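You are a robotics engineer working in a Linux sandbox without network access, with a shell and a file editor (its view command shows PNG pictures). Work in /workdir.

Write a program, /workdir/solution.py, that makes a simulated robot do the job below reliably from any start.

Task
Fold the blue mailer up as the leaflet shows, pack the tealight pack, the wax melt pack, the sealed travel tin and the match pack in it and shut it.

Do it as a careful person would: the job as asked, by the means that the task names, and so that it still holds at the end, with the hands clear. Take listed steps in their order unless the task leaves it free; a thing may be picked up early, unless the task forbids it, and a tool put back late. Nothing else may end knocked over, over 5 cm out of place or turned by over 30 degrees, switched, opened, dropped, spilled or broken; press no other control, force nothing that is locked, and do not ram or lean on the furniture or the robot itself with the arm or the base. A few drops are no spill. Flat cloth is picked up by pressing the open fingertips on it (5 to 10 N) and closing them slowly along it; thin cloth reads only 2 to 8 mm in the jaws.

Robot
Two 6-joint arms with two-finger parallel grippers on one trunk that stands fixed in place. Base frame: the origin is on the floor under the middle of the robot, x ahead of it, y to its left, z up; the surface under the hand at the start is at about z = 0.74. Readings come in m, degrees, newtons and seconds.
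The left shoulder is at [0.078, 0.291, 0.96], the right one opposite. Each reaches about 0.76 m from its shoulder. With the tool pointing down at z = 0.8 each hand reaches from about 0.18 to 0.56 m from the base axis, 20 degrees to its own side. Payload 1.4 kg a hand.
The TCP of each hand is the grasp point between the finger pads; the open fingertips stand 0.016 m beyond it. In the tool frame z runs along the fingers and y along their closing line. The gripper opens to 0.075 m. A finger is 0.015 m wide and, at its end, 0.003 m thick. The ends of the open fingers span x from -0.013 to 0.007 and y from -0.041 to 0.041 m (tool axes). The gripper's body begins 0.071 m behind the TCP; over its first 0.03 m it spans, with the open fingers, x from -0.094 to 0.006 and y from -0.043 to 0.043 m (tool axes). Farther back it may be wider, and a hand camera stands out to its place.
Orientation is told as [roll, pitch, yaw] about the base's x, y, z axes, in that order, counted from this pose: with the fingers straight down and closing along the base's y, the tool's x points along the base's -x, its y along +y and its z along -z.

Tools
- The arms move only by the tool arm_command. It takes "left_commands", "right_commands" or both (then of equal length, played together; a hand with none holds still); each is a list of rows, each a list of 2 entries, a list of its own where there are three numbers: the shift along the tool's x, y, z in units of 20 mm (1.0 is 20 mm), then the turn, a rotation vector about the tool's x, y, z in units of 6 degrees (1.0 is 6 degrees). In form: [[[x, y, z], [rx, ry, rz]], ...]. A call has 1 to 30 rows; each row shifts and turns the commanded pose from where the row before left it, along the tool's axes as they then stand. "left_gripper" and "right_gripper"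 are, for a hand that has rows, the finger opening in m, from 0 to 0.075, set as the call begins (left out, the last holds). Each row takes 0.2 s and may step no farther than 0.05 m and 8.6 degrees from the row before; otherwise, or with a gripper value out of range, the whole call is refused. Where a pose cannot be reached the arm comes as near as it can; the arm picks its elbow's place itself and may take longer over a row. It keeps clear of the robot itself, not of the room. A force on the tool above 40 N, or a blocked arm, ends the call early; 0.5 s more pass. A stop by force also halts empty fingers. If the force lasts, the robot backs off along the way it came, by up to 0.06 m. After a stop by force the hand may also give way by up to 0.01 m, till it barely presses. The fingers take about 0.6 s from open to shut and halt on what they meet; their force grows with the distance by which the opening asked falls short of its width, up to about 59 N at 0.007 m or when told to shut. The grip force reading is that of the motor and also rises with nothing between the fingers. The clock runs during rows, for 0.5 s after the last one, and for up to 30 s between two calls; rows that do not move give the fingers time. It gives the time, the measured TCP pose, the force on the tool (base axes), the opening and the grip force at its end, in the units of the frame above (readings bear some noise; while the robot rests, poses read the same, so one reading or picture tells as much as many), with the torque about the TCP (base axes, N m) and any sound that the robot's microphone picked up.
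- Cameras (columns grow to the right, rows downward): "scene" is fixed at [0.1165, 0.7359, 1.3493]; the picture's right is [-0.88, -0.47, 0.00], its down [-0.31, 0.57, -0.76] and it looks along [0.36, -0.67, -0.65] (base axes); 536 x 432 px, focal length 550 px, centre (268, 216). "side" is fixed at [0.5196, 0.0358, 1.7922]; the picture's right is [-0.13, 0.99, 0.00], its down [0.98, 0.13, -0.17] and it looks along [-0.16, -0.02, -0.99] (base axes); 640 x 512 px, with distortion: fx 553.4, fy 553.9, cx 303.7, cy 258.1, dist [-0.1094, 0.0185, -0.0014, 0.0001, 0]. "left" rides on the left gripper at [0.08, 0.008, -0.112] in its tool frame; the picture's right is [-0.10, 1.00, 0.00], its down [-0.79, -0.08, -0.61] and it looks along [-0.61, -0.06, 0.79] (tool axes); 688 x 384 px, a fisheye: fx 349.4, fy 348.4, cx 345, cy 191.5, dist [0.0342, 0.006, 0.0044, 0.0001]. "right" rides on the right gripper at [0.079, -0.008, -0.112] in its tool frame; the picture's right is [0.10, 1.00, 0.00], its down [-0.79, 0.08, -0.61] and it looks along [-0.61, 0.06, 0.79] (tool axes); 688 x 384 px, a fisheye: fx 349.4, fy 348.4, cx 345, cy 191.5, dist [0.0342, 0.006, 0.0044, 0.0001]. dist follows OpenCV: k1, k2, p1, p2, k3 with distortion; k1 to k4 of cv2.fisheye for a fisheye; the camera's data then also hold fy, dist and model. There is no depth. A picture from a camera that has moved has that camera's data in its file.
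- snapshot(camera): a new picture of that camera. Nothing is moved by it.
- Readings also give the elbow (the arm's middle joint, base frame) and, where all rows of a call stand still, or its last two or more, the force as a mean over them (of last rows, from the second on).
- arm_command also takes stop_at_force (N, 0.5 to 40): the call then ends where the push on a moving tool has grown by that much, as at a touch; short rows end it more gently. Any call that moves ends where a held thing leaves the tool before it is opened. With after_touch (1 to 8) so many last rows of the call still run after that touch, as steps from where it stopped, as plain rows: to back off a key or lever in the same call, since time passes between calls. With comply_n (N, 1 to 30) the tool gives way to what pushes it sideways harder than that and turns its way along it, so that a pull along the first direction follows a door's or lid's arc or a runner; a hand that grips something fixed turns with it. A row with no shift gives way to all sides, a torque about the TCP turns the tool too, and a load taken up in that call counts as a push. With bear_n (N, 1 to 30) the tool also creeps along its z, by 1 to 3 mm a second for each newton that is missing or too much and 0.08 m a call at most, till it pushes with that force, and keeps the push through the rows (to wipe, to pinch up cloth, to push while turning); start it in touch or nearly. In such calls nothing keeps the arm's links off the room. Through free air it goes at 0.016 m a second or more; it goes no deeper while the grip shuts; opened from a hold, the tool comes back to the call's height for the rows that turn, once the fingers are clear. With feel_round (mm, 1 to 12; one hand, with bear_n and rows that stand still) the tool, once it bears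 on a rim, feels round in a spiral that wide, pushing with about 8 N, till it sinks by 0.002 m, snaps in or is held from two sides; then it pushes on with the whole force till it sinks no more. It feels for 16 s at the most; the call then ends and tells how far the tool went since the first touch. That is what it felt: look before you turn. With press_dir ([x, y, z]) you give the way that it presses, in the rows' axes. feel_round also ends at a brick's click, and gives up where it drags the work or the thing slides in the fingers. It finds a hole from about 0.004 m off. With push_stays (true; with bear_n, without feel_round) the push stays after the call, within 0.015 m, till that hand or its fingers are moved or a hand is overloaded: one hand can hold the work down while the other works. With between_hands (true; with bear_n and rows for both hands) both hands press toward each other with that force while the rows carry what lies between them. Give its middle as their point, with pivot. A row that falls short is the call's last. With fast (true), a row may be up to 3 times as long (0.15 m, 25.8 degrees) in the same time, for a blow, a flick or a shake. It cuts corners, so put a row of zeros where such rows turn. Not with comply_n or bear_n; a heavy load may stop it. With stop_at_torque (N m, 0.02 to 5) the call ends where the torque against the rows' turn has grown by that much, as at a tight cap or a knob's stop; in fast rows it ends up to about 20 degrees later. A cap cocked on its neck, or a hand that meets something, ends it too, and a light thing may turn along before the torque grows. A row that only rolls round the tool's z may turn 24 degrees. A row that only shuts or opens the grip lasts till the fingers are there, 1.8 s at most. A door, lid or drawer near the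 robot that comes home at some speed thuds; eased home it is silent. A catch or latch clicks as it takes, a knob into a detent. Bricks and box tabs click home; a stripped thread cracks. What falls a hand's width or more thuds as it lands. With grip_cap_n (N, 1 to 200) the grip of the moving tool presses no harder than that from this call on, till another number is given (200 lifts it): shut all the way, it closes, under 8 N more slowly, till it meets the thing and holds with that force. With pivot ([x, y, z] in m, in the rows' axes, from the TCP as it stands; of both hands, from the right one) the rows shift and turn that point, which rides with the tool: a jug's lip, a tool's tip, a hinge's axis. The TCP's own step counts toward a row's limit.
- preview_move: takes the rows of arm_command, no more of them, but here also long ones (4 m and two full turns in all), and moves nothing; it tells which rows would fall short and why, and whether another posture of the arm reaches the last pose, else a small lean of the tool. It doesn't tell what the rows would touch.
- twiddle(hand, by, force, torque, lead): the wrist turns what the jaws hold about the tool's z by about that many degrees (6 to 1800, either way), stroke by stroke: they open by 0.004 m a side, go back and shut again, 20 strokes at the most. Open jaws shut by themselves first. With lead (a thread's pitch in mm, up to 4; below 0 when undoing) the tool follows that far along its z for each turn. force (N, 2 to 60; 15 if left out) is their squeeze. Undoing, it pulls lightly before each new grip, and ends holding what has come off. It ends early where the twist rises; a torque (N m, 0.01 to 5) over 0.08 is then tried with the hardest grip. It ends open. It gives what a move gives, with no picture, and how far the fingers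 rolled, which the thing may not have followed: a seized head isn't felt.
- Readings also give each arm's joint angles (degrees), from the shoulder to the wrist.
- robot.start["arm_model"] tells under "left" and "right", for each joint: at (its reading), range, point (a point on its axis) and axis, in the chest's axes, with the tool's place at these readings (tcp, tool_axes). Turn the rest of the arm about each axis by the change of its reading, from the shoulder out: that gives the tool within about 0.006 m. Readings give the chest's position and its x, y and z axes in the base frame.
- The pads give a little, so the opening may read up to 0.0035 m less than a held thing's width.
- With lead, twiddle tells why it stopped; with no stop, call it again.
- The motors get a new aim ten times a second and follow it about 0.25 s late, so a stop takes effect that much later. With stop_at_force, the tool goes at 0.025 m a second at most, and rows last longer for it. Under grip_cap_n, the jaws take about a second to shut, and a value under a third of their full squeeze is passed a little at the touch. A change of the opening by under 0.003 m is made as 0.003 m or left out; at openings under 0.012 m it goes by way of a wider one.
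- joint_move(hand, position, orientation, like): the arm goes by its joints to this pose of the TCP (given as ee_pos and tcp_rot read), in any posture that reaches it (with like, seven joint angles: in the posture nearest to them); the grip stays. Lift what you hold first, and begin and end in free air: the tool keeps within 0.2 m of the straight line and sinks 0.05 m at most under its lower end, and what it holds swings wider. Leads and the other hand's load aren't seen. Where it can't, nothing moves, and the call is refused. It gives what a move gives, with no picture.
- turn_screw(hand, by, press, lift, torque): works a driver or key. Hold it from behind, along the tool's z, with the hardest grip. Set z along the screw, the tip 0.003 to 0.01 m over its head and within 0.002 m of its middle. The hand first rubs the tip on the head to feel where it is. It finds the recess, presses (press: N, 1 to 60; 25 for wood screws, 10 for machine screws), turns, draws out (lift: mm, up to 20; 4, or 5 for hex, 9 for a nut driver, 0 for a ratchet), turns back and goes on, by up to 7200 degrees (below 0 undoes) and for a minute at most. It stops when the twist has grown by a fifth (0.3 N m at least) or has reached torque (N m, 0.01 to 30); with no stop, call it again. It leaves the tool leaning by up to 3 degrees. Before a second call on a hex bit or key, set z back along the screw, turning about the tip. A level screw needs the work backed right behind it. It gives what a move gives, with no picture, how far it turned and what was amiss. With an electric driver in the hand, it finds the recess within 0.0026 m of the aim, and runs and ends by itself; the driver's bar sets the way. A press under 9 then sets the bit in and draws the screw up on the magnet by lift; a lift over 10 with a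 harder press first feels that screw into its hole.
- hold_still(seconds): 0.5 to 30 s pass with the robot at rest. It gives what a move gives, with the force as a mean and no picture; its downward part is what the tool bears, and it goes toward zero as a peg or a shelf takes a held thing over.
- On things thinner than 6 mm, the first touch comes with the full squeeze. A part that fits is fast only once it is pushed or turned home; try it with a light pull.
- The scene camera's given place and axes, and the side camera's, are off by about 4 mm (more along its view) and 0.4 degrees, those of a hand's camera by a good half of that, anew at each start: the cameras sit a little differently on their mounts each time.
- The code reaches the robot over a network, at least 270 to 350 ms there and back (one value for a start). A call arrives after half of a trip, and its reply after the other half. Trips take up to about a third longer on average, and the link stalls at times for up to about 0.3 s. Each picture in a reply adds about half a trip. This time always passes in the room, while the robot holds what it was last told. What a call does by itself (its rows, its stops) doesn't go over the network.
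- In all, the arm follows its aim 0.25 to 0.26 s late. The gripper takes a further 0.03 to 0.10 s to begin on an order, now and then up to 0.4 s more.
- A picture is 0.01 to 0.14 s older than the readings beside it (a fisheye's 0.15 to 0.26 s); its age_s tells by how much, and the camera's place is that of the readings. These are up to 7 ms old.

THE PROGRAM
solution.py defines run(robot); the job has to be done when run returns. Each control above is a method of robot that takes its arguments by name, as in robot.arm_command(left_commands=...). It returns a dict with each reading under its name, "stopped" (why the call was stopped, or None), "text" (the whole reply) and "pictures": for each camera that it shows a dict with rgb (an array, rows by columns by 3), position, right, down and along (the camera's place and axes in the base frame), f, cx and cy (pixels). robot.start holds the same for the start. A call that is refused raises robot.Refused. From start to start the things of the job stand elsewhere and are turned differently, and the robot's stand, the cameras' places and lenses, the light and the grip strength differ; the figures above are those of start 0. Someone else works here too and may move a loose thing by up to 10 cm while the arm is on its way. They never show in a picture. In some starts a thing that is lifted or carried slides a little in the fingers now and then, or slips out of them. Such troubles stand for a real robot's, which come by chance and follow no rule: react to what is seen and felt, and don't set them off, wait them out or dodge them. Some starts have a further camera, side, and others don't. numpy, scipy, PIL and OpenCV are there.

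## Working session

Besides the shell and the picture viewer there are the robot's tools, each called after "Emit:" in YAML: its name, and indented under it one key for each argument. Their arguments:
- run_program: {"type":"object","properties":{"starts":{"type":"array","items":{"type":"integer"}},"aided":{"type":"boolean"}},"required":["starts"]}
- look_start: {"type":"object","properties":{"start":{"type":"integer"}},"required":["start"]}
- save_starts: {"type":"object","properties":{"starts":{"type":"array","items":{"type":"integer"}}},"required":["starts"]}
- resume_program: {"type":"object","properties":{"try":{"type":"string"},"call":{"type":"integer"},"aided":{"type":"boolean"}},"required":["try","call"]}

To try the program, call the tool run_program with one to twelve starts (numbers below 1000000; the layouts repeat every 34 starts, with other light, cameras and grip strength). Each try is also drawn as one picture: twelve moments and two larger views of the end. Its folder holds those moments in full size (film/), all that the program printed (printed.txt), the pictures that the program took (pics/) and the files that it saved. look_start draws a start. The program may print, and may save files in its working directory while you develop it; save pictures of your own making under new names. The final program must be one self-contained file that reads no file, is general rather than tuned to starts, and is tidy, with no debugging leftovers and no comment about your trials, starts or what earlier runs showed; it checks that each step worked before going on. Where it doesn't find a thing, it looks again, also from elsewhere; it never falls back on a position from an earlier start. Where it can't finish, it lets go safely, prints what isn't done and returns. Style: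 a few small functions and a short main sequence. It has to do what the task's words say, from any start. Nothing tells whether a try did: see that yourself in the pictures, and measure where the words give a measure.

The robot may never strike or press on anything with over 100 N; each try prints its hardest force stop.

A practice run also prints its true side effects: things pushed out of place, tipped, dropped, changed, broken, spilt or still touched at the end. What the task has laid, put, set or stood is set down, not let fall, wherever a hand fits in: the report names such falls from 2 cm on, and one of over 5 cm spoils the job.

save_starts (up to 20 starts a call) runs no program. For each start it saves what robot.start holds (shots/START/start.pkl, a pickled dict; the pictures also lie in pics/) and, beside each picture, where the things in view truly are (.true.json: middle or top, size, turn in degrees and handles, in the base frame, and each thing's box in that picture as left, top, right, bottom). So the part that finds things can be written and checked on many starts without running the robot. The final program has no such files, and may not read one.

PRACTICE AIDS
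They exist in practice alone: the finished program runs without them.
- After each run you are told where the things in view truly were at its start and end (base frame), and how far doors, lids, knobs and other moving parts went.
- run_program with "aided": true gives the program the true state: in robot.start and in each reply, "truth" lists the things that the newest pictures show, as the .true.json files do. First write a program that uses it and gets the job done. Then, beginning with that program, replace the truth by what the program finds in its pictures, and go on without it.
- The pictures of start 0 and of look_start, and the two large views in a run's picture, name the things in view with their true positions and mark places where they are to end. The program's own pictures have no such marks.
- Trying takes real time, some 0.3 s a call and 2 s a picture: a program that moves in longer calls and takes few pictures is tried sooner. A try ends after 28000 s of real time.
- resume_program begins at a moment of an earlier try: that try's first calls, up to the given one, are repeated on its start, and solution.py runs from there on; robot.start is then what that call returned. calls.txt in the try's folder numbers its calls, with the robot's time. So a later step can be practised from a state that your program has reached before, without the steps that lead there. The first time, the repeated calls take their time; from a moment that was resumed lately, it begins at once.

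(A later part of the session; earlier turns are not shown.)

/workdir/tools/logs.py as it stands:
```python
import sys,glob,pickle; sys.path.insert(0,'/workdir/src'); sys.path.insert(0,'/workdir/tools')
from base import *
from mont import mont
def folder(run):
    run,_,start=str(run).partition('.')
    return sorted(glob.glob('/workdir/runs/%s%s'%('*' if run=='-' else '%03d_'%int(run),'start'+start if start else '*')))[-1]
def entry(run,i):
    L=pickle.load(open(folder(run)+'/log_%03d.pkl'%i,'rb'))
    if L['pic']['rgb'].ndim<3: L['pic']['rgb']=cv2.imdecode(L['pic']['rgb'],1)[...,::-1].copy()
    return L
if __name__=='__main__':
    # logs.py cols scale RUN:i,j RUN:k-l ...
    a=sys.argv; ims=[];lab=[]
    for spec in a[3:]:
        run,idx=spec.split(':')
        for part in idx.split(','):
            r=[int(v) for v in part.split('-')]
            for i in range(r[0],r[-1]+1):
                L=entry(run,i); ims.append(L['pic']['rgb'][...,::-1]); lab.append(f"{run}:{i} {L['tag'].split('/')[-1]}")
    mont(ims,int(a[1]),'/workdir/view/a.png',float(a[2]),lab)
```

```bash
cd /workdir && for s in 88 89 90 91 92 93 94 95 96 97 98 99; do echo "$s: jm=$(grep -c joint_move runs/081_start$s/calls.txt) $(cat runs/081_start$s/printed.txt | head -5)"; done; cat src/lid.py
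```

```text
88: jm=0 
89: jm=0 
90: jm=0 
91: jm=0 
92: jm=0 
93: jm=2 
94: jm=0 
95: jm=4 
96: jm=0 
97: jm=0 
98: jm=0 
99: jm=0 
from pack import *

SIDE_ON = 70


def at_lid(job, lid=0, back=0, press=0):
    """A hand that takes the lid and its flat wing from the side."""
    tilt = turn(X, lid)
    axes = tilt @ aim(-90, -SIDE_ON, 0)
    return job.spot(job.on_panel('lid', (-67, 150, 1), lid=lid) - back * axes[:, 2], axes, force=-press * tilt @ Z)


def at_tuck(job, lid, tuck, aside=0):
    """A hand that takes the tuck flap by its edge."""
    return job.spot(job.on_panel('tuck', (20 + aside, 255 + aside / 6, 1), lid=lid, tuck=tuck), turn(X, lid + tuck) @ aim(90, 30, 0))


def clamp_lid(job):
    job.help([at_lid(job, job.angle('lid'), 85)], grip=50, **TRAVEL)
    job.look(0.008)
    job.help([at_lid(job, job.angle('lid'))])
    job.expect(lid=0)
    job.holding, job.braced = at_lid(job), True
    job.help([job.holding], grip=0, wait=3)
    job.check_pinch(job.helper, 'lid')
    job.bear(7)


def fold_wing(job):
    """Sweeps a wing round and squeezes it onto the lid, till it stays folded."""
    arc = Arc(job, 'wing', (118, 164, -2), aim(90, SIDE_ON, 0), pad=31)
    for _ in range(3):
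        if job.worker in job.folded:
            return
        start = np.clip(job.angle('wing'), 0, 90) - 38
        job.work([arc.spot(start, shift=(60, -10, 5))], grip=62, **TRAVEL)
        job.look()
        job.work([arc.spot(start), arc.spot(start + 18)])
        job.sweep(arc, start + 23, 130, 3.5)
        job.work([job.spot(arc.at(132) * (1, 0, 1) + (0, 57, 0), arc.axes)], grip=0, wait=3)
        squeezed = 3.7 < job.rig.hands[job.worker].opening() < 12
        job.work([arc.spot(135)], grip=62, wait=1)
        job.work([arc.spot(a) for a in (116, 97, 78)] + [arc.spot(78, shift=-70 * arc.axes[:, 2])], step=0.015)
        job.expect(8, wing=90) if squeezed else job.expect(30, wing=10)
        job.look()
        if squeezed and job.angle('wing') > 75:
            job.folded.add(job.worker)
    if job.worker not in job.folded:
        raise Failed('a wing of the lid does not stay folded')


def take_tuck(job):
    job.doubt(15, 'tuck')
    job.work([job.spot((200, 20, 190), aim(90, 50, 0)), at_tuck(job, job.angle('lid'), job.angle('tuck'), 90)], grip=56, **TRAVEL)
    job.look()
    spot = at_tuck(job, job.angle('lid'), job.angle('tuck'))
    job.work([spot], step=0.015)
    job.work([spot], grip=0, wait=3)
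    job.check_pinch(job.worker, 'tuck')


def twist_tuck(job):
    """Turns the pinched tuck flap forward, while the clamped lid leans back to spare the wrist."""
    def go(*ends):
        stages = np.linspace(*ends, 6)[1:]
        job.rig.move(**{job.worker: [at_tuck(job, *s) for s in stages], job.helper: [at_lid(job, s[0], press=5) for s in stages]}, step=0.01)
    go((0, job.angle('tuck')), (-26, 104))
    job.rig.pause(5)
    if job.lag(at_tuck(job, -26, 104)) > 20:
        raise Failed('the tuck flap does not fold')
    go((-26, 104), (0, 58))
    job.expect(3, lid=0, tuck=58)
    job.folded.add('tuck')


def change_hands(job):
    """The hand on the tuck flap holds the mailer from now on."""
    clamp, hold = job.holding, at_tuck(job, job.angle('lid'), job.angle('tuck'))
    job.holding = None
    job.sides(job.helper)
    if clamp:
        job.work([clamp[0]], grip=62, wait=2)
        job.work([clamp[0] @ pose(-0.085 * Z)])
    job.holding, job.braced = hold, True
    job.bear(7)


def let_tuck_go(job):
    T, job.holding, job.braced = job.holding[0], None, False
    job.help([T], step=0.012)
    job.help([T], grip=36, wait=2)
    job.help([T @ pose(-0.07 * Z), job.spot((-200, -40, 170), aim(-60, -30, 0))], deg=8)
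    job.doubt(8, 'tuck')


def fold_flaps(job):
    """Folds one wing and the tuck flap while the other, flat wing is held; then that wing, while the tuck flap is held."""
    face_robot(job)
    job.sides('R')
    if 'tuck' not in job.folded:
        clamp_lid(job)
        fold_wing(job)
    take_tuck(job)
    if 'tuck' not in job.folded:
        twist_tuck(job)
    change_hands(job)
    fold_wing(job)
    let_tuck_go(job)


def steady(job):
    """Lays the helping hand's closed fingers across a side wall's ridge, and presses the mailer down by it. Gives their way off."""
    point, axes = np.array([-80, -51, 60.0]), aim(0, -SIDE_ON, 0)
    job.doubt(6, 'lid', 'tuck')
    job.hover(point + (-45, 0, 30), axes, 0)
    job.holding = job.spot(point, axes, force=-7 * Z)
    job.help([job.spot(point + (-8, 0, 10), axes), job.holding], step=0.012)
    job.look(0.002)
    return [job.spot(point + way, axes) for way in ((0, 0, 3), (-25, 0, 8), (-90, 0, 30))]


def open_lid(job):
    """Swings a lid that hangs half shut right back, with the open jaws astride its tuck flap."""
    lid, aside = job.angle('lid'), (70, -15, 20)
    arc = Arc(job, 'lid', (56, 264, 1), lambda a: turn(Z, -20) @ turn(X, 0.8 * a - 16) @ aim(0, 64, 0), 'tuck')
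    job.work([arc.spot(lid, shift=aside)], grip=34, **TRAVEL)
    job.work([arc.spot(a) for a in np.linspace(lid, -35, 7)], step=0.012, wait=8)
    job.work([arc.spot(-15), arc.spot(0), arc.spot(0, shift=aside)])
    job.expect(15, lid=5)
    job.doubt(8, 'tuck')
    job.look(0.002)


def wedge(job, lid, tuck, opening, inward=0.0, closing=0.0, deeper=0.0):
    """Open jaws astride the crease between the lid and its tuck flap, pushing toward the lid's hinge and round it."""
    tilt = turn(X, max(0, lid + tuck / 2 - 90))
    front = job.on_panel('tuck', (0, 268, -1), lid=lid, tuck=tuck) - deeper * tilt @ Z
    return job.spot(front, tilt @ aim(90, 35, 0), (4, opening / 2), turn(X, lid) @ (0, -closing, -inward))


def felt_lid(job):
    """The angles of the lid and its tuck flap, from where the fingertips stand on them."""
    half = job.rig.hands[job.worker].opening() / 2
    lid = Arc(job, 'lid', (0, 195, -1), None, pad=(4, -half)).felt(50)[0]
    return lid, Arc(job, 'tuck', (0, 268, -1), None, pad=(4, half), lid=lid).felt(115)[0]


def on_lid(job, lid, down=0.0, above=0.0, opening=64, tilt=0):
    """The back finger on the lid's top."""
    return job.spot(job.on_panel('lid', (0, 195, -1), lid=lid) + above * Z, turn(X, tilt) @ aim(90, 35, 0), (4, -opening / 2), -down * Z)


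def bring_lid_down(job):
    """Folds the tuck flap under between the open jaws, and leads it in behind the front wall."""
    job.work([job.spot((190, -20, 190), aim(90, 40, 0))], grip=45, **TRAVEL)
    way_off = steady(job)
    if job.angle('lid') > 20:
        open_lid(job)
    lid, tuck = job.angle('lid'), job.angle('tuck')
    job.work([job.spot((150, 30, 235), aim(90, 45, 0)), wedge(job, lid, tuck, 45, deeper=-28)], grip=45, **TRAVEL)
    job.work([wedge(job, lid, tuck, 45, deeper=-10), wedge(job, lid, tuck, 45, 1), wedge(job, max(lid + 5, 3), 85, 45, 4),
              wedge(job, max(lid + 8, 15), 108, 45, 5)], step=0.008)
    closing, deeper = 0.3, 0.0
    for goal in (20, 24, 28, 31, 34, 39, 45, 52, 58, 64, 69, 72):
        if goal > 50 and job.holding:
            job.holding = None
            job.help(way_off, step=0.015)
        opening, fold = (45, 113) if goal < 30 else (40, 120)
        inward = np.interp(goal, (35, 52), (4.5 + 0.3 * deeper, 2 + 0.1 * deeper))
        job.work([wedge(job, goal, fold, opening, inward, closing, deeper)], grip=opening, step=0.005)
        lid, tuck = felt_lid(job)
        closing = np.clip(closing + 0.09 * (goal - lid), -2, 4)
        deeper = np.clip(deeper + 0.35 * (fold - tuck), -6, 12)
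    job.work([on_lid(job, lid, 4, 0, 40, tilt) for lid, tilt in ((73, 36), (76, 18), (78, 0))], step=0.006)


def press_lid(job):
    """Presses the lid home with one finger. Tells whether it went all the way down."""
    job.work([on_lid(job, 78, 4)], grip=64, step=0.008)
    lid = felt_lid(job)[0]
    if lid > 62:
        job.work([on_lid(job, 90, 4), on_lid(job, 90, 12)], step=0.008, wait=10)
        lid = felt_lid(job)[0]
    job.work([on_lid(job, a) for a in np.linspace(lid, min(lid, 60), 3)] + [on_lid(job, min(lid, 60), above=80)], step=0.008)
    return lid > 84


def shut_lid(job):
    job.sides('L')
    if job.angle('lid') < 72:
        bring_lid_down(job)
    else:
        job.fly({job.worker: job.spot((0, -45, 150), aim(90, 35, 0))[0]}, 64)
    down = press_lid(job)
    job.expect(6, lid=88) if down else job.expect(25, lid=70)
    job.expect(15, tuck=80, wingL=90, wingR=90)
    job.park()
    views = job.look(0.015, ('left', 'right', *job.rig.fixed))
    shut = frames_of(job.belief.place(), dict(job.belief.angles(), back=90, lid=90, tuck=90, wingL=90, wingR=90))
    if not down or job.angle('lid') < 84 or sum(overhang(view(job.belief.x), shut) for _, view in views[:2]) > 0.025:
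        raise Failed('the lid does not stay shut')
```

View /workdir/runs/081_start91/film.png

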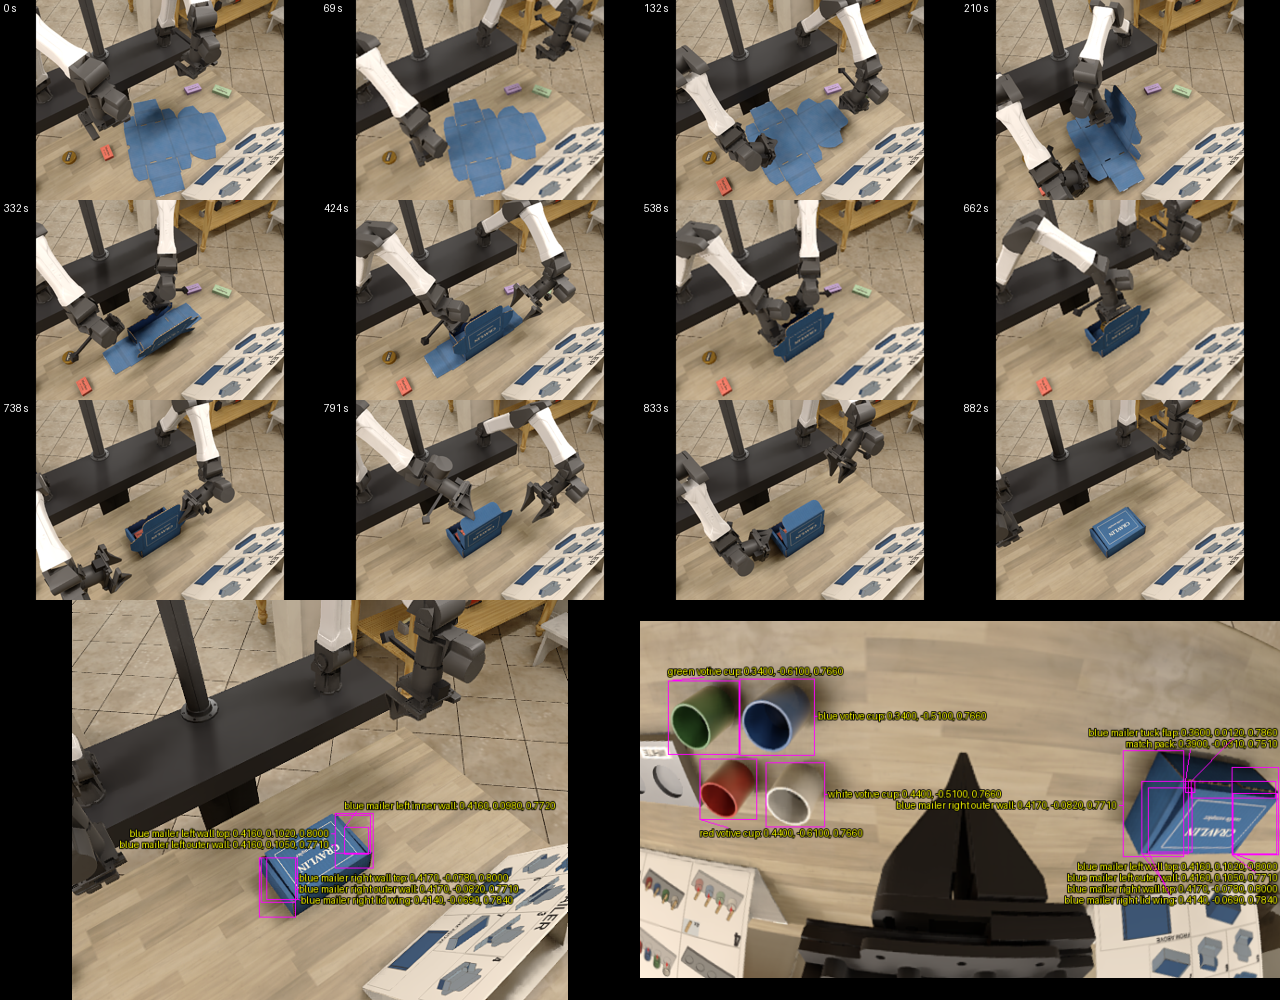

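View /workdir/runs/081_start93/film.png

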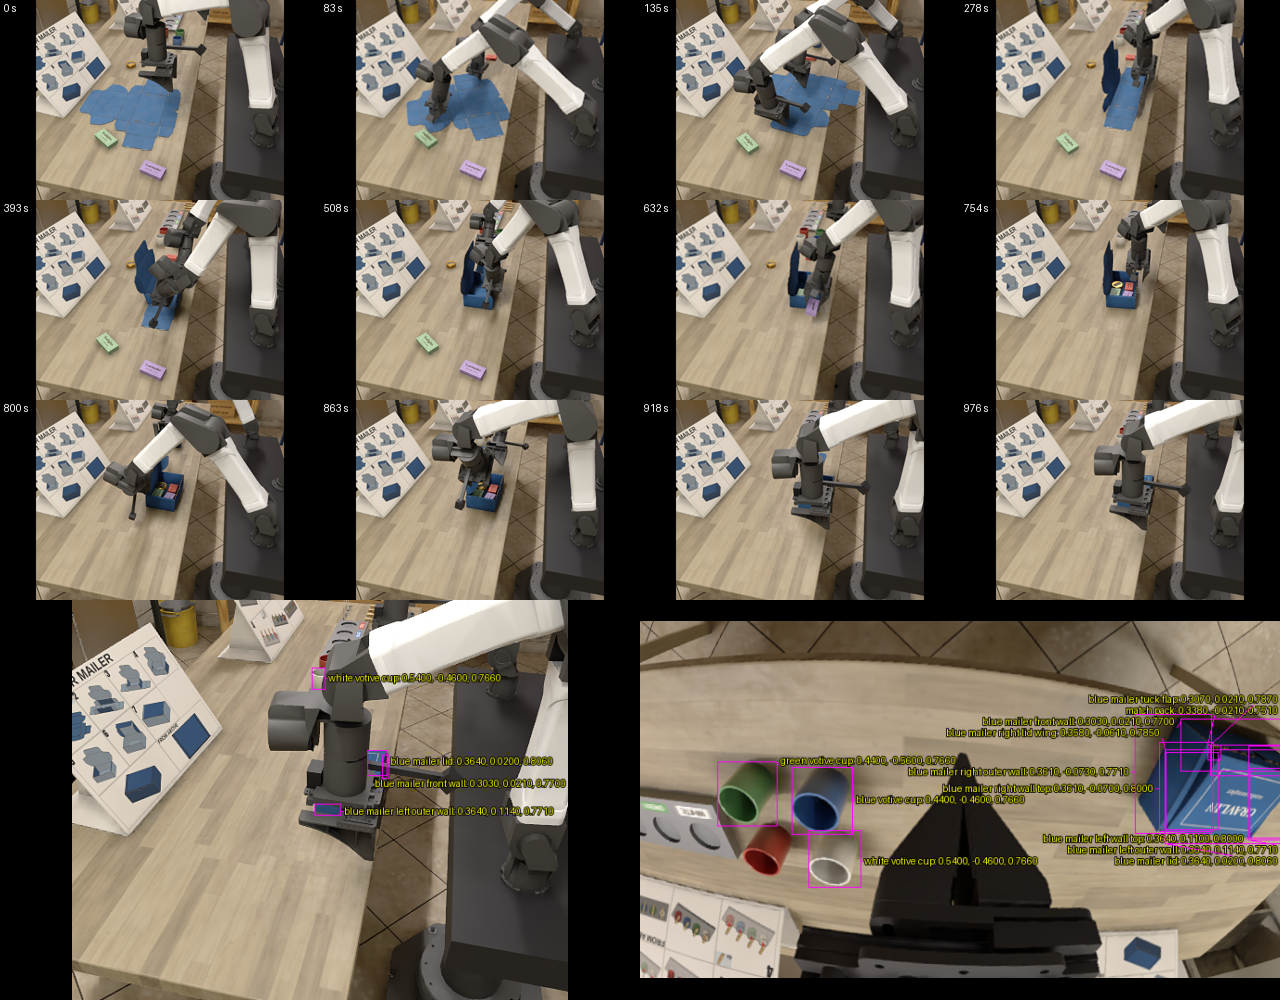

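```bash
cd /workdir && cat src/pack.py src/main.py; grep -n "ITEMS\|tealight" src/*.py | head
```

```text
from sides import *

BERTHS = {'tealight pack': (31, 30, -15), 'wax melt pack': (33, -19, 4), TIN: (44, 28, -15), 'match pack': (42, -25, 4)}
ENTRY = aim(90, 0, -20)


def in_mailer(job, name):
    """Whether the hand's camera shows the item's colour on the mailer's floor."""
    pic = job.rig.view(NAME[SIDE[name]])[1](job.belief.x)
    floor = np.array([(x, y, 15) for x in range(-76, 77, 4) for y in range(-52, 57, 4)]) / 1000
    return sample(item_mask(pic['rgb'], name), project(pic, apply(job.belief.place(), floor))[None]).sum() > 20


def gate(job, height):
    return job.spot((175, -35, height), aim(90, 0, -12))


def lower_into_mailer(job, name):
    """Lowers the held item near the middle with the hand leant away from the lid, then takes it to its berth."""
    x, y, lean = BERTHS[name]
    for _ in range(3):
        job.work([job.spot((x - 14, y * 0.4, 85), ENTRY)])
        job.look(0.006, (NAME[job.worker], 'scene'))
        job.work([job.spot((x - 14, y * 0.4, 36), ENTRY)], step=0.012)
        if job.feel(job.worker)[0][2] < 46:
            floor = 6 + ITEMS[name][1] / 2 * np.sin(np.radians(abs(lean)))
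            job.work([job.spot((x, y, floor + 22), aim(90, 0, lean))], step=0.008)
            berth = job.spot((x, y, floor), aim(90, 0, lean))[0]
            set_down(job, name, berth)
            ease_grip(job, name, berth)
            job.work([job.spot((x, y, floor + 22), aim(90, 0, lean)), job.spot((x, y * 0.4, 45), ENTRY), job.spot((x, y * 0.4, 85), ENTRY)], step=0.012)
            return
        x -= 8
    raise Failed('the %s catches on a wall' % name)


def pack_item(job, name):
    if pick(job, name, upright=True) is None:
        put_aside(job, name, work_space(job))
        return False
    job.work([raised(job.rig.hands[job.worker].true(), 40)])
    job.fly({job.worker: gate(job, 45)[0]})
    job.work([gate(job, 85)])
    if holds(job, name):
        lower_into_mailer(job, name)
    job.rig.send({}, grip={job.worker: 75}, wait=2, grip_cap_n=200)
    done = in_mailer(job, name)
    job.work([gate(job, 85)], **TRAVEL)
    if not done:
        seek_items(job, [name])
    return done


def pack_items(job):
    face_robot(job)
    for name in ITEMS:
        job.sides(SIDE[name])
        for _ in range(4):
            if name not in job.packed:
                job.park(job.helper)
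                if pack_item(job, name):
                    job.packed.add(name)
                    job.items[name] = job.belief.get('place')
        if name not in job.packed:
            raise Failed('the %s does not get into the mailer' % name)
    job.park()
    job.look(0.008)
from lid import *

STEPS = survey, lay_out, raise_back, raise_front, fold_ears, fold_sides, pack_items, fold_flaps, shut_lid


def regain(job, before):
    """After a mishap: finds the mailer anew, with the folds in doubt that were being worked on."""
    job.expect(0.05, base=0)
    for name, angle in list(job.belief.angles().items())[1:]:
        job.belief.loosen(name, 25 if abs(angle - before[name]) > 4 and name[-1] not in job.latched else 3)
    job.doubt(0 if job.latched else 6, 'back', 'lid')
    job.look(0.015, ('left', 'right', *job.rig.fixed))


def attempt(job, step, tries=4):
    """Does a step, and begins it anew where it has failed."""
    before = job.belief.angles()
    for k in range(tries):
        job.rig.mishaps = k
        try:
            if k and job.room:
                regain(job, before)
            return step(job)
        except (Failed, job.rig.robot.Refused):
            with suppress(Failed):
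                put_back(job)
            job.withdraw()
            if k == tries - 1:
                raise


def run(robot):
    job = Job(Rig(robot))
    for k, step in enumerate(STEPS):
        try:
            attempt(job, step)
        except (Failed, robot.Refused) as why:
            print('Stopped: %s. Not done: %s.' % (why, ', '.join(s.__name__.replace('_', ' ') for s in STEPS[k:])))
            return
src/blank.py:6:ITEMS = {'tealight pack': (82, 42, 19), 'wax melt pack': (75, 40, 18), TIN: (50, 50, 21), 'match pack': (56, 36, 17)}
src/items.py:3:SIDE = {'tealight pack': 'L', 'wax melt pack': 'L', TIN: 'R', 'match pack': 'R'}
src/items.py:53:    side, (length, width, _) = SIDE[name], ITEMS[name]
src/items.py:113:    return ITEMS[name][1] - 6 < job.rig.hands[SIDE[name]].opening() < 62
src/items.py:124:    job.rig.move(**{side: T}, grip={side: min(75, max(job.rig.hands[side].opening(), ITEMS[name][1] - 2) + 9)}, grip_cap_n=200, wait=3)
src/items.py:175:    if name not in note_items(job, [job.rig.view(NAME[side])], [other for other in ITEMS if SIDE[other] == side and other not in job.packed], 0.04):
src/items.py:191:        for name in sorted(ITEMS, key=lambda name: -abs(job.items[name][1])):
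src/pack.py:3:BERTHS = {'tealight pack': (31, 30, -15), 'wax melt pack': (33, -19, 4), TIN: (44, 28, -15), 'match pack': (42, -25, 4)}
src/pack.py:26:            floor = 6 + ITEMS[name][1] / 2 * np.sin(np.radians(abs(lean)))
src/pack.py:56:    for name in ITEMS:
```

```bash
cd /workdir && cat tools/lastin.py tools/inbox.py; python3 tools/lastin.py 081 2 left
```

```text
"""lastin.py RUN [k] [camera] -> montage of the k-th last picture of a camera in each start"""
import sys,glob,cv2,numpy as np
r=int(sys.argv[1]); k=int(sys.argv[2]); cam=sys.argv[3]; ims=[]
for d in sorted(glob.glob('/workdir/runs/%03d_start*'%r)):
    f=sorted(glob.glob(d+'/pics/*_%s.png'%cam))[-k]
    im=cv2.imread(f); im=np.uint8(255*(im/255.)**0.7); im=cv2.resize(im,(516,288),interpolation=cv2.INTER_AREA)
    cv2.putText(im,d.split('start')[-1]+' '+f.split('/')[-1][:-4],(4,16),0,0.55,(0,0,255),2); ims.append(im)
ims+=[ims[0]*0]*(-len(ims)%3)
cv2.imwrite('/workdir/view/a.png',np.vstack([np.hstack(ims[k:k+3]) for k in range(0,len(ims),3)]))
"""inbox.py RUN[.START]: true places of the packed items in the mailer's frame, whenever they change"""
import sys,re; sys.path.insert(0,'/workdir/tools')
from logs import *
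from see import *
run,_,st=sys.argv[1].partition('.')
for d in sorted(glob.glob('/workdir/runs/%03d_start%s'%(int(run),st or '*'))):
    last={}; o=''; m=None; tilt=0
    for f in sorted(glob.glob(d+'/log_*.pkl'))[85:]:
        L=pickle.load(open(f,'rb')); T={t['name']:t for t in L['truth'] or []}
        if 'blue mailer' not in T: continue
        m=T['blue mailer']; tilt=max(tilt,m['tilt'])
        if m['tilt']>3: continue
        a=np.radians(m['yaw']); ch=''
        for n in ITEMS:
            if n in T:
                p=apply(np.linalg.inv(lying([*m['centre'][:2],a])),T[n]['centre'])*1000
                if abs(p[0])<90 and abs(p[1])<60 and (n not in last or abs(p-last[n]).max()>3.5):
                    last[n]=p; ch+=' %s(%.0f,%.0f,%.0f;%.0f)'%(n[:3],*p,(T[n]['yaw']-m['yaw']+90)%180-90)
        if ch: o+=' #%s %s:%s'%(f[-7:-4],L['tag'].split('/')[-1][:9],ch)
    print(d.split('_')[-1],'tilt',tilt,o)
```

View /workdir/view/a.png

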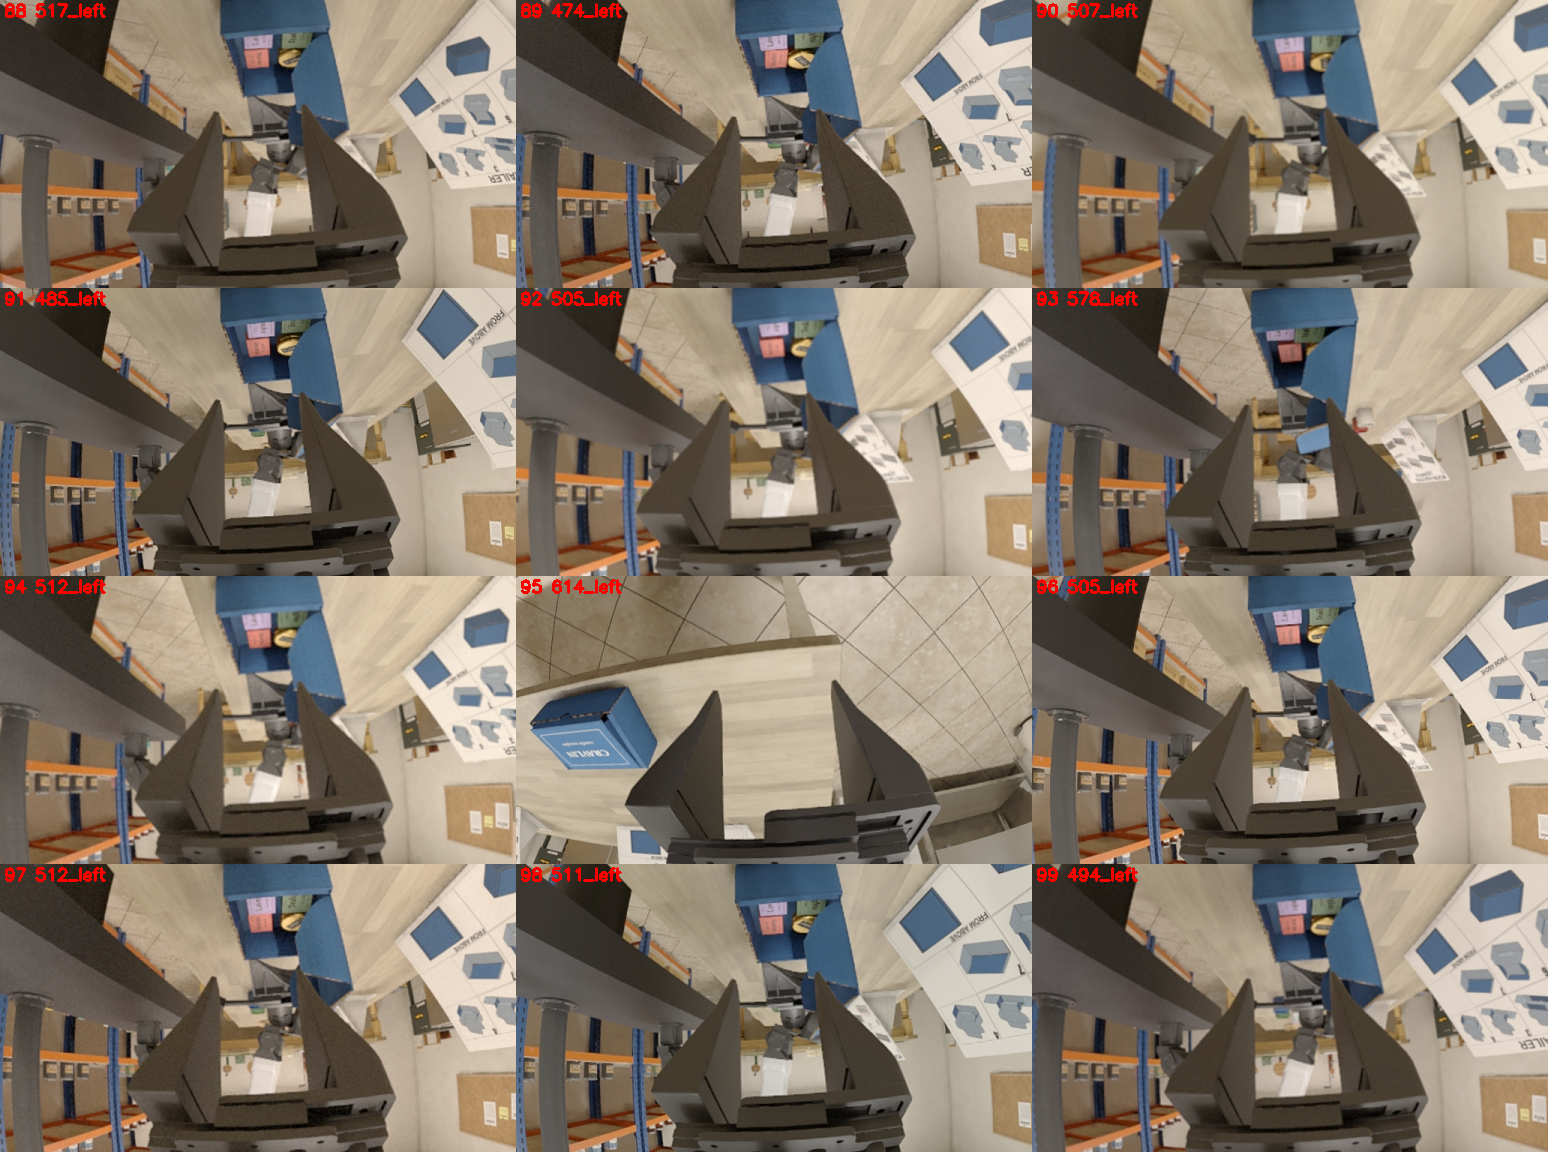

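```bash
cd /workdir && for r in 079 078; do python3 tools/inbox.py $r; done
```

```text
start68 tilt 0  #102 lower_int: tea(-18,9,90;0) #104 in_mailer: tea(-33,31,12;-1) #106 lower_int: wax(-26,-8,89;-1) #108 in_mailer: tea(-32,37,12;-1) wax(-39,-15,12;0) #110 lower_int: sea(23,8,91;27) #112 in_mailer: sea(44,24,13;30) #115 lower_int: mat(24,-10,87;0) #117 in_mailer: sea(44,32,13;30) mat(37,-24,11;0)
start72 tilt 0  #099 lower_int: tea(-20,14,86;0) #101 in_mailer: tea(-33,31,12;-1) #103 lower_int: wax(-22,-8,87;-2) #105 in_mailer: tea(-33,36,12;-2) wax(-35,-15,12;-3) #107 lower_int: sea(28,0,91;-36) #109 in_mailer: sea(44,25,13;-34) #111 lower_int: mat(32,-7,90;0) #113 in_mailer: sea(43,32,13;-33) mat(42,-22,11;1) #126 fold_wing: tea(-34,32,12;0) #161 shut_lid: wax(-36,-19,12;0)
start76 tilt 0  #104 lower_int: tea(-19,12,87;-1) #106 in_mailer: tea(-33,30,12;-2) #108 lower_int: wax(-22,-11,86;-1) #110 in_mailer: tea(-34,33,12;-1) wax(-34,-18,12;-1) #115 lower_int: sea(23,1,88;-14) #117 in_mailer: sea(41,26,13;-12) #119 lower_int: mat(25,-12,88;0) #121 in_mailer: sea(40,33,13;-12) mat(39,-22,11;1) #155 shut_lid: wax(-33,-22,12;0) mat(40,-26,11;0)
start79 tilt 0  #097 lower_int: tea(-17,7,87;0) #099 in_mailer: tea(-31,28,12;-2) #101 lower_int: wax(-23,-11,88;-2) #103 in_mailer: tea(-30,33,12;-2) wax(-30,-18,12;-2) #105 lower_int: sea(25,4,90;-82) #107 in_mailer: sea(40,26,13;-79) #111 lower_int: mat(23,-10,88;0) #113 in_mailer: sea(41,31,13;-80) mat(37,-25,11;-1)
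start80 tilt 0  #096 lower_int: tea(-16,7,88;-1) #098 in_mailer: tea(-27,25,12;-1) #100 lower_int: wax(-22,-12,88;-2) #102 in_mailer: tea(-26,32,12;-1) wax(-33,-21,12;-1) #104 lower_int: sea(28,4,90;-16) #106 in_mailer: sea(43,27,13;-16) #110 lower_int: mat(30,-12,90;0) #112 in_mailer: sea(42,31,13;-15) mat(41,-24,11;1)
start81 tilt 0  #099 lower_int: tea(-16,10,88;1) #101 in_mailer: tea(-29,21,12;-7) #103 lower_int: wax(-20,-15,86;-7) #105 in_mailer: tea(-27,33,12;5) wax(-28,-25,12;-9) #107 lower_int: sea(25,2,87;69) #109 in_mailer: sea(39,24,13;73) #111 lower_int: mat(29,-14,90;0) #113 in_mailer: sea(39,31,13;75) mat(40,-19,11;-2) #126 fold_wing: sea(39,27,13;74)
start82 tilt 0  #095 lower_int: tea(-13,6,89;1) #097 in_mailer: tea(-29,29,12;-2) #101 lower_int: wax(-21,-7,82;-3) #103 in_mailer: tea(-28,33,12;-3) wax(-35,-18,12;-3) #107 lower_int: sea(24,4,92;57) #109 in_mailer: sea(43,25,13;63) #111 lower_int: mat(27,-10,89;-1) #113 in_mailer: sea(43,32,13;62) mat(39,-24,11;0)
start83 tilt 0  #105 lower_int: tea(-17,10,90;0) #107 in_mailer: tea(-30,29,12;0) #109 lower_int: wax(-21,-6,86;0) #111 in_mailer: tea(-30,34,12;0) wax(-33,-16,12;-1) #115 lower_int: sea(31,2,90;-39) #117 in_mailer: sea(45,26,13;-38) #119 lower_int: mat(33,-12,86;0) #121 in_mailer: sea(45,31,13;-36) mat(45,-24,11;0)
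start84 tilt 0  #104 lower_int: tea(-17,8,88;0) #106 in_mailer: tea(-28,26,12;0) #108 lower_int: wax(-16,-10,88;0) #110 in_mailer: tea(-27,30,12;-1) wax(-26,-22,12;0) #112 lower_int: sea(26,6,90;26) #114 in_mailer: sea(42,24,13;28) #116 lower_int: mat(27,-9,88;0) #118 in_mailer: mat(39,-26,20;-1) #146 shut_lid: mat(39,-27,11;-1)
start85 tilt 0  #104 lower_int: tea(-19,8,85;1) #106 in_mailer: tea(-32,26,12;0) #110 lower_int: wax(-16,-9,86;0) #112 in_mailer: tea(-31,32,12;0) wax(-28,-22,12;-1) #114 lower_int: sea(24,8,89;73) #116 in_mailer: sea(40,26,13;76) #118 lower_int: mat(27,-10,87;0) #120 in_mailer: sea(42,32,13;76) mat(40,-24,11;0)
start86 tilt 0  #101 lower_int: tea(-8,8,88;0) #103 in_mailer: tea(-22,29,12;-1) #105 lower_int: wax(-15,-10,89;-1) #107 in_mailer: wax(-29,-19,12;-1) #109 lower_int: sea(28,5,93;-41) #111 in_mailer: sea(43,27,13;-39) #113 lower_int: mat(32,-12,90;1) #115 in_mailer: sea(44,32,13;-38) mat(42,-22,11;0) #131 fold_wing: tea(-26,31,12;-1) #143 shut_lid: wax(-28,-23,12;-1) sea(45,27,13;-39) mat(43,-27,11;-1)
start87 tilt 0  #106 lower_int: tea(-17,9,93;0) #108 in_mailer: tea(-25,22,12;-4) #110 lower_int: wax(-16,-13,86;-3) #112 in_mailer: wax(-29,-20,21;-1) #114 lower_int: sea(30,6,90;55) #116 in_mailer: sea(46,26,13;58) #120 lower_int: mat(30,-12,90;-1) #122 in_mailer: wax(-29,-19,12;-4) sea(46,33,13;57) mat(43,-21,11;1)
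start61 tilt 0  #107 lower_int: tea(-18,6,89;-1) #109 in_mailer: tea(-32,26,12;-1) #113 lower_int: wax(-18,-13,85;-2) #115 in_mailer: tea(-32,32,12;-1) wax(-31,-21,12;-1) #119 lower_int: sea(26,4,87;17) #121 in_mailer: sea(42,26,13;20) #125 lower_int: mat(26,-12,87;0) #127 in_mailer: sea(43,32,13;19) mat(38,-25,11;0)
start68 tilt 0  #105 lower_int: tea(-18,10,84;-1) #107 in_mailer: tea(-30,33,12;-2) #109 lower_int: wax(-25,-10,88;-1) #111 in_mailer: wax(-37,-18,12;0) #113 lower_int: sea(27,3,88;40) #115 in_mailer: sea(43,24,13;45) #117 lower_int: mat(28,-12,88;0) #119 in_mailer: sea(43,33,13;48) mat(41,-24,11;0)
start69 tilt 0  #115 lower_int: tea(-14,7,88;0) #117 in_mailer: tea(-26,25,12;-1) #119 lower_int: wax(-16,-13,86;0) #121 in_mailer: tea(-27,31,12;1) wax(-27,-21,12;0) #123 lower_int: sea(29,10,87;-60) #125 in_mailer: sea(43,25,13;-60) #127 lower_int: mat(29,-11,88;0) #129 in_mailer: sea(43,31,13;-59) mat(42,-24,11;0)
start70 tilt 0  #095 lower_int: tea(-18,14,89;0) #097 in_mailer: tea(-25,23,12;-6) #099 lower_int: wax(-16,-14,85;-7) #101 in_mailer: tea(-25,30,12;-7) wax(-36,-21,12;-8) #103 lower_int: sea(21,-10,90;-44) #105 in_mailer: sea(41,23,13;-34) #109 lower_int: mat(26,-14,90;0) #111 in_mailer: sea(40,30,13;-35) mat(39,-26,11;0) #145 shut_lid: tea(-29,30,12;-6)
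start71 tilt 0  #099 lower_int: tea(-21,12,89;0) #101 in_mailer: tea(-33,30,12;-1) #105 lower_int: wax(-22,-8,86;-1) #107 in_mailer: wax(-35,-19,12;-1) #109 lower_int: sea(26,2,89;-31) #111 in_mailer: sea(40,25,13;-30) #115 lower_int: mat(23,-11,87;0) #117 in_mailer: sea(40,29,13;-30) mat(35,-26,11;0)
start72 tilt 0  #105 lower_int: tea(-19,12,90;1) #107 in_mailer: tea(-36,25,12;-6) #109 lower_int: wax(-26,-15,89;-6) #111 in_mailer: tea(-36,30,12;-3) wax(-32,-21,12;-2) #113 lower_int: sea(26,5,89;-81) #115 in_mailer: sea(42,25,13;-79) #117 lower_int: mat(26,-9,88;0) #119 in_mailer: sea(41,30,13;-80) mat(41,-23,11;0) #141 fold_wing: wax(-32,-24,12;-1)
start73 tilt 0  #101 lower_int: tea(-20,12,88;1) #103 in_mailer: tea(-33,28,12;-1) #105 lower_int: wax(-25,-8,85;-2) #107 in_mailer: tea(-32,33,12;-3) wax(-39,-18,12;-3) #109 lower_int: sea(24,1,93;26) #111 in_mailer: sea(43,26,13;35) #113 lower_int: mat(30,-11,90;0) #115 in_mailer: sea(44,33,13;34) mat(39,-21,11;0)
start74 tilt 0  #101 lower_int: tea(-15,14,88;-1) #103 in_mailer: tea(-28,32,12;-2) #105 lower_int: wax(-20,-8,85;-2) #107 in_mailer: wax(-32,-17,12;-1) #109 lower_int: sea(27,-5,89;60) #111 in_mailer: sea(41,23,13;65) #113 lower_int: mat(29,-14,88;0) #115 in_mailer: sea(40,32,13;65) mat(39,-25,11;1) #149 shut_lid: mat(40,-29,11;-1)
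start75 tilt 0  #098 lower_int: tea(-16,8,87;0) #100 in_mailer: tea(-26,24,12;-3) #104 lower_int: wax(-14,-13,89;-3) #106 in_mailer: wax(-27,-20,12;-1) #108 lower_int: sea(25,2,87;40) #110 in_mailer: sea(41,24,13;43) #114 lower_int: mat(30,-11,88;-1) #116 in_mailer: sea(42,33,13;44) mat(42,-23,11;1) #150 shut_lid: sea(44,29,13;43)
start76 tilt 0 
start77 tilt 0  #096 lower_int: tea(-18,13,87;0) #098 in_mailer: tea(-29,30,12;0) #100 lower_int: wax(-18,-9,88;0) #102 in_mailer: tea(-30,34,12;-1) wax(-29,-17,12;-1) #108 lower_int: sea(26,4,89;-60) #110 in_mailer: sea(41,27,13;-59) #112 lower_int: mat(25,-9,86;0) #114 in_mailer: mat(38,-23,20;-1) #121 fold_wing: mat(37,-22,12;-2) #136 hover: sea(42,31,13;-58)
start78 tilt 0  #096 lower_int: tea(-17,8,91;0) #098 in_mailer: tea(-29,28,12;0) #100 lower_int: wax(-19,-10,90;0) #102 in_mailer: tea(-29,36,12;-1) wax(-31,-19,12;-2) #104 lower_int: sea(28,6,90;8) #106 in_mailer: sea(43,25,13;12) #108 lower_int: mat(28,-9,89;0) #110 in_mailer: sea(44,30,13;11) mat(40,-24,11;0)
```

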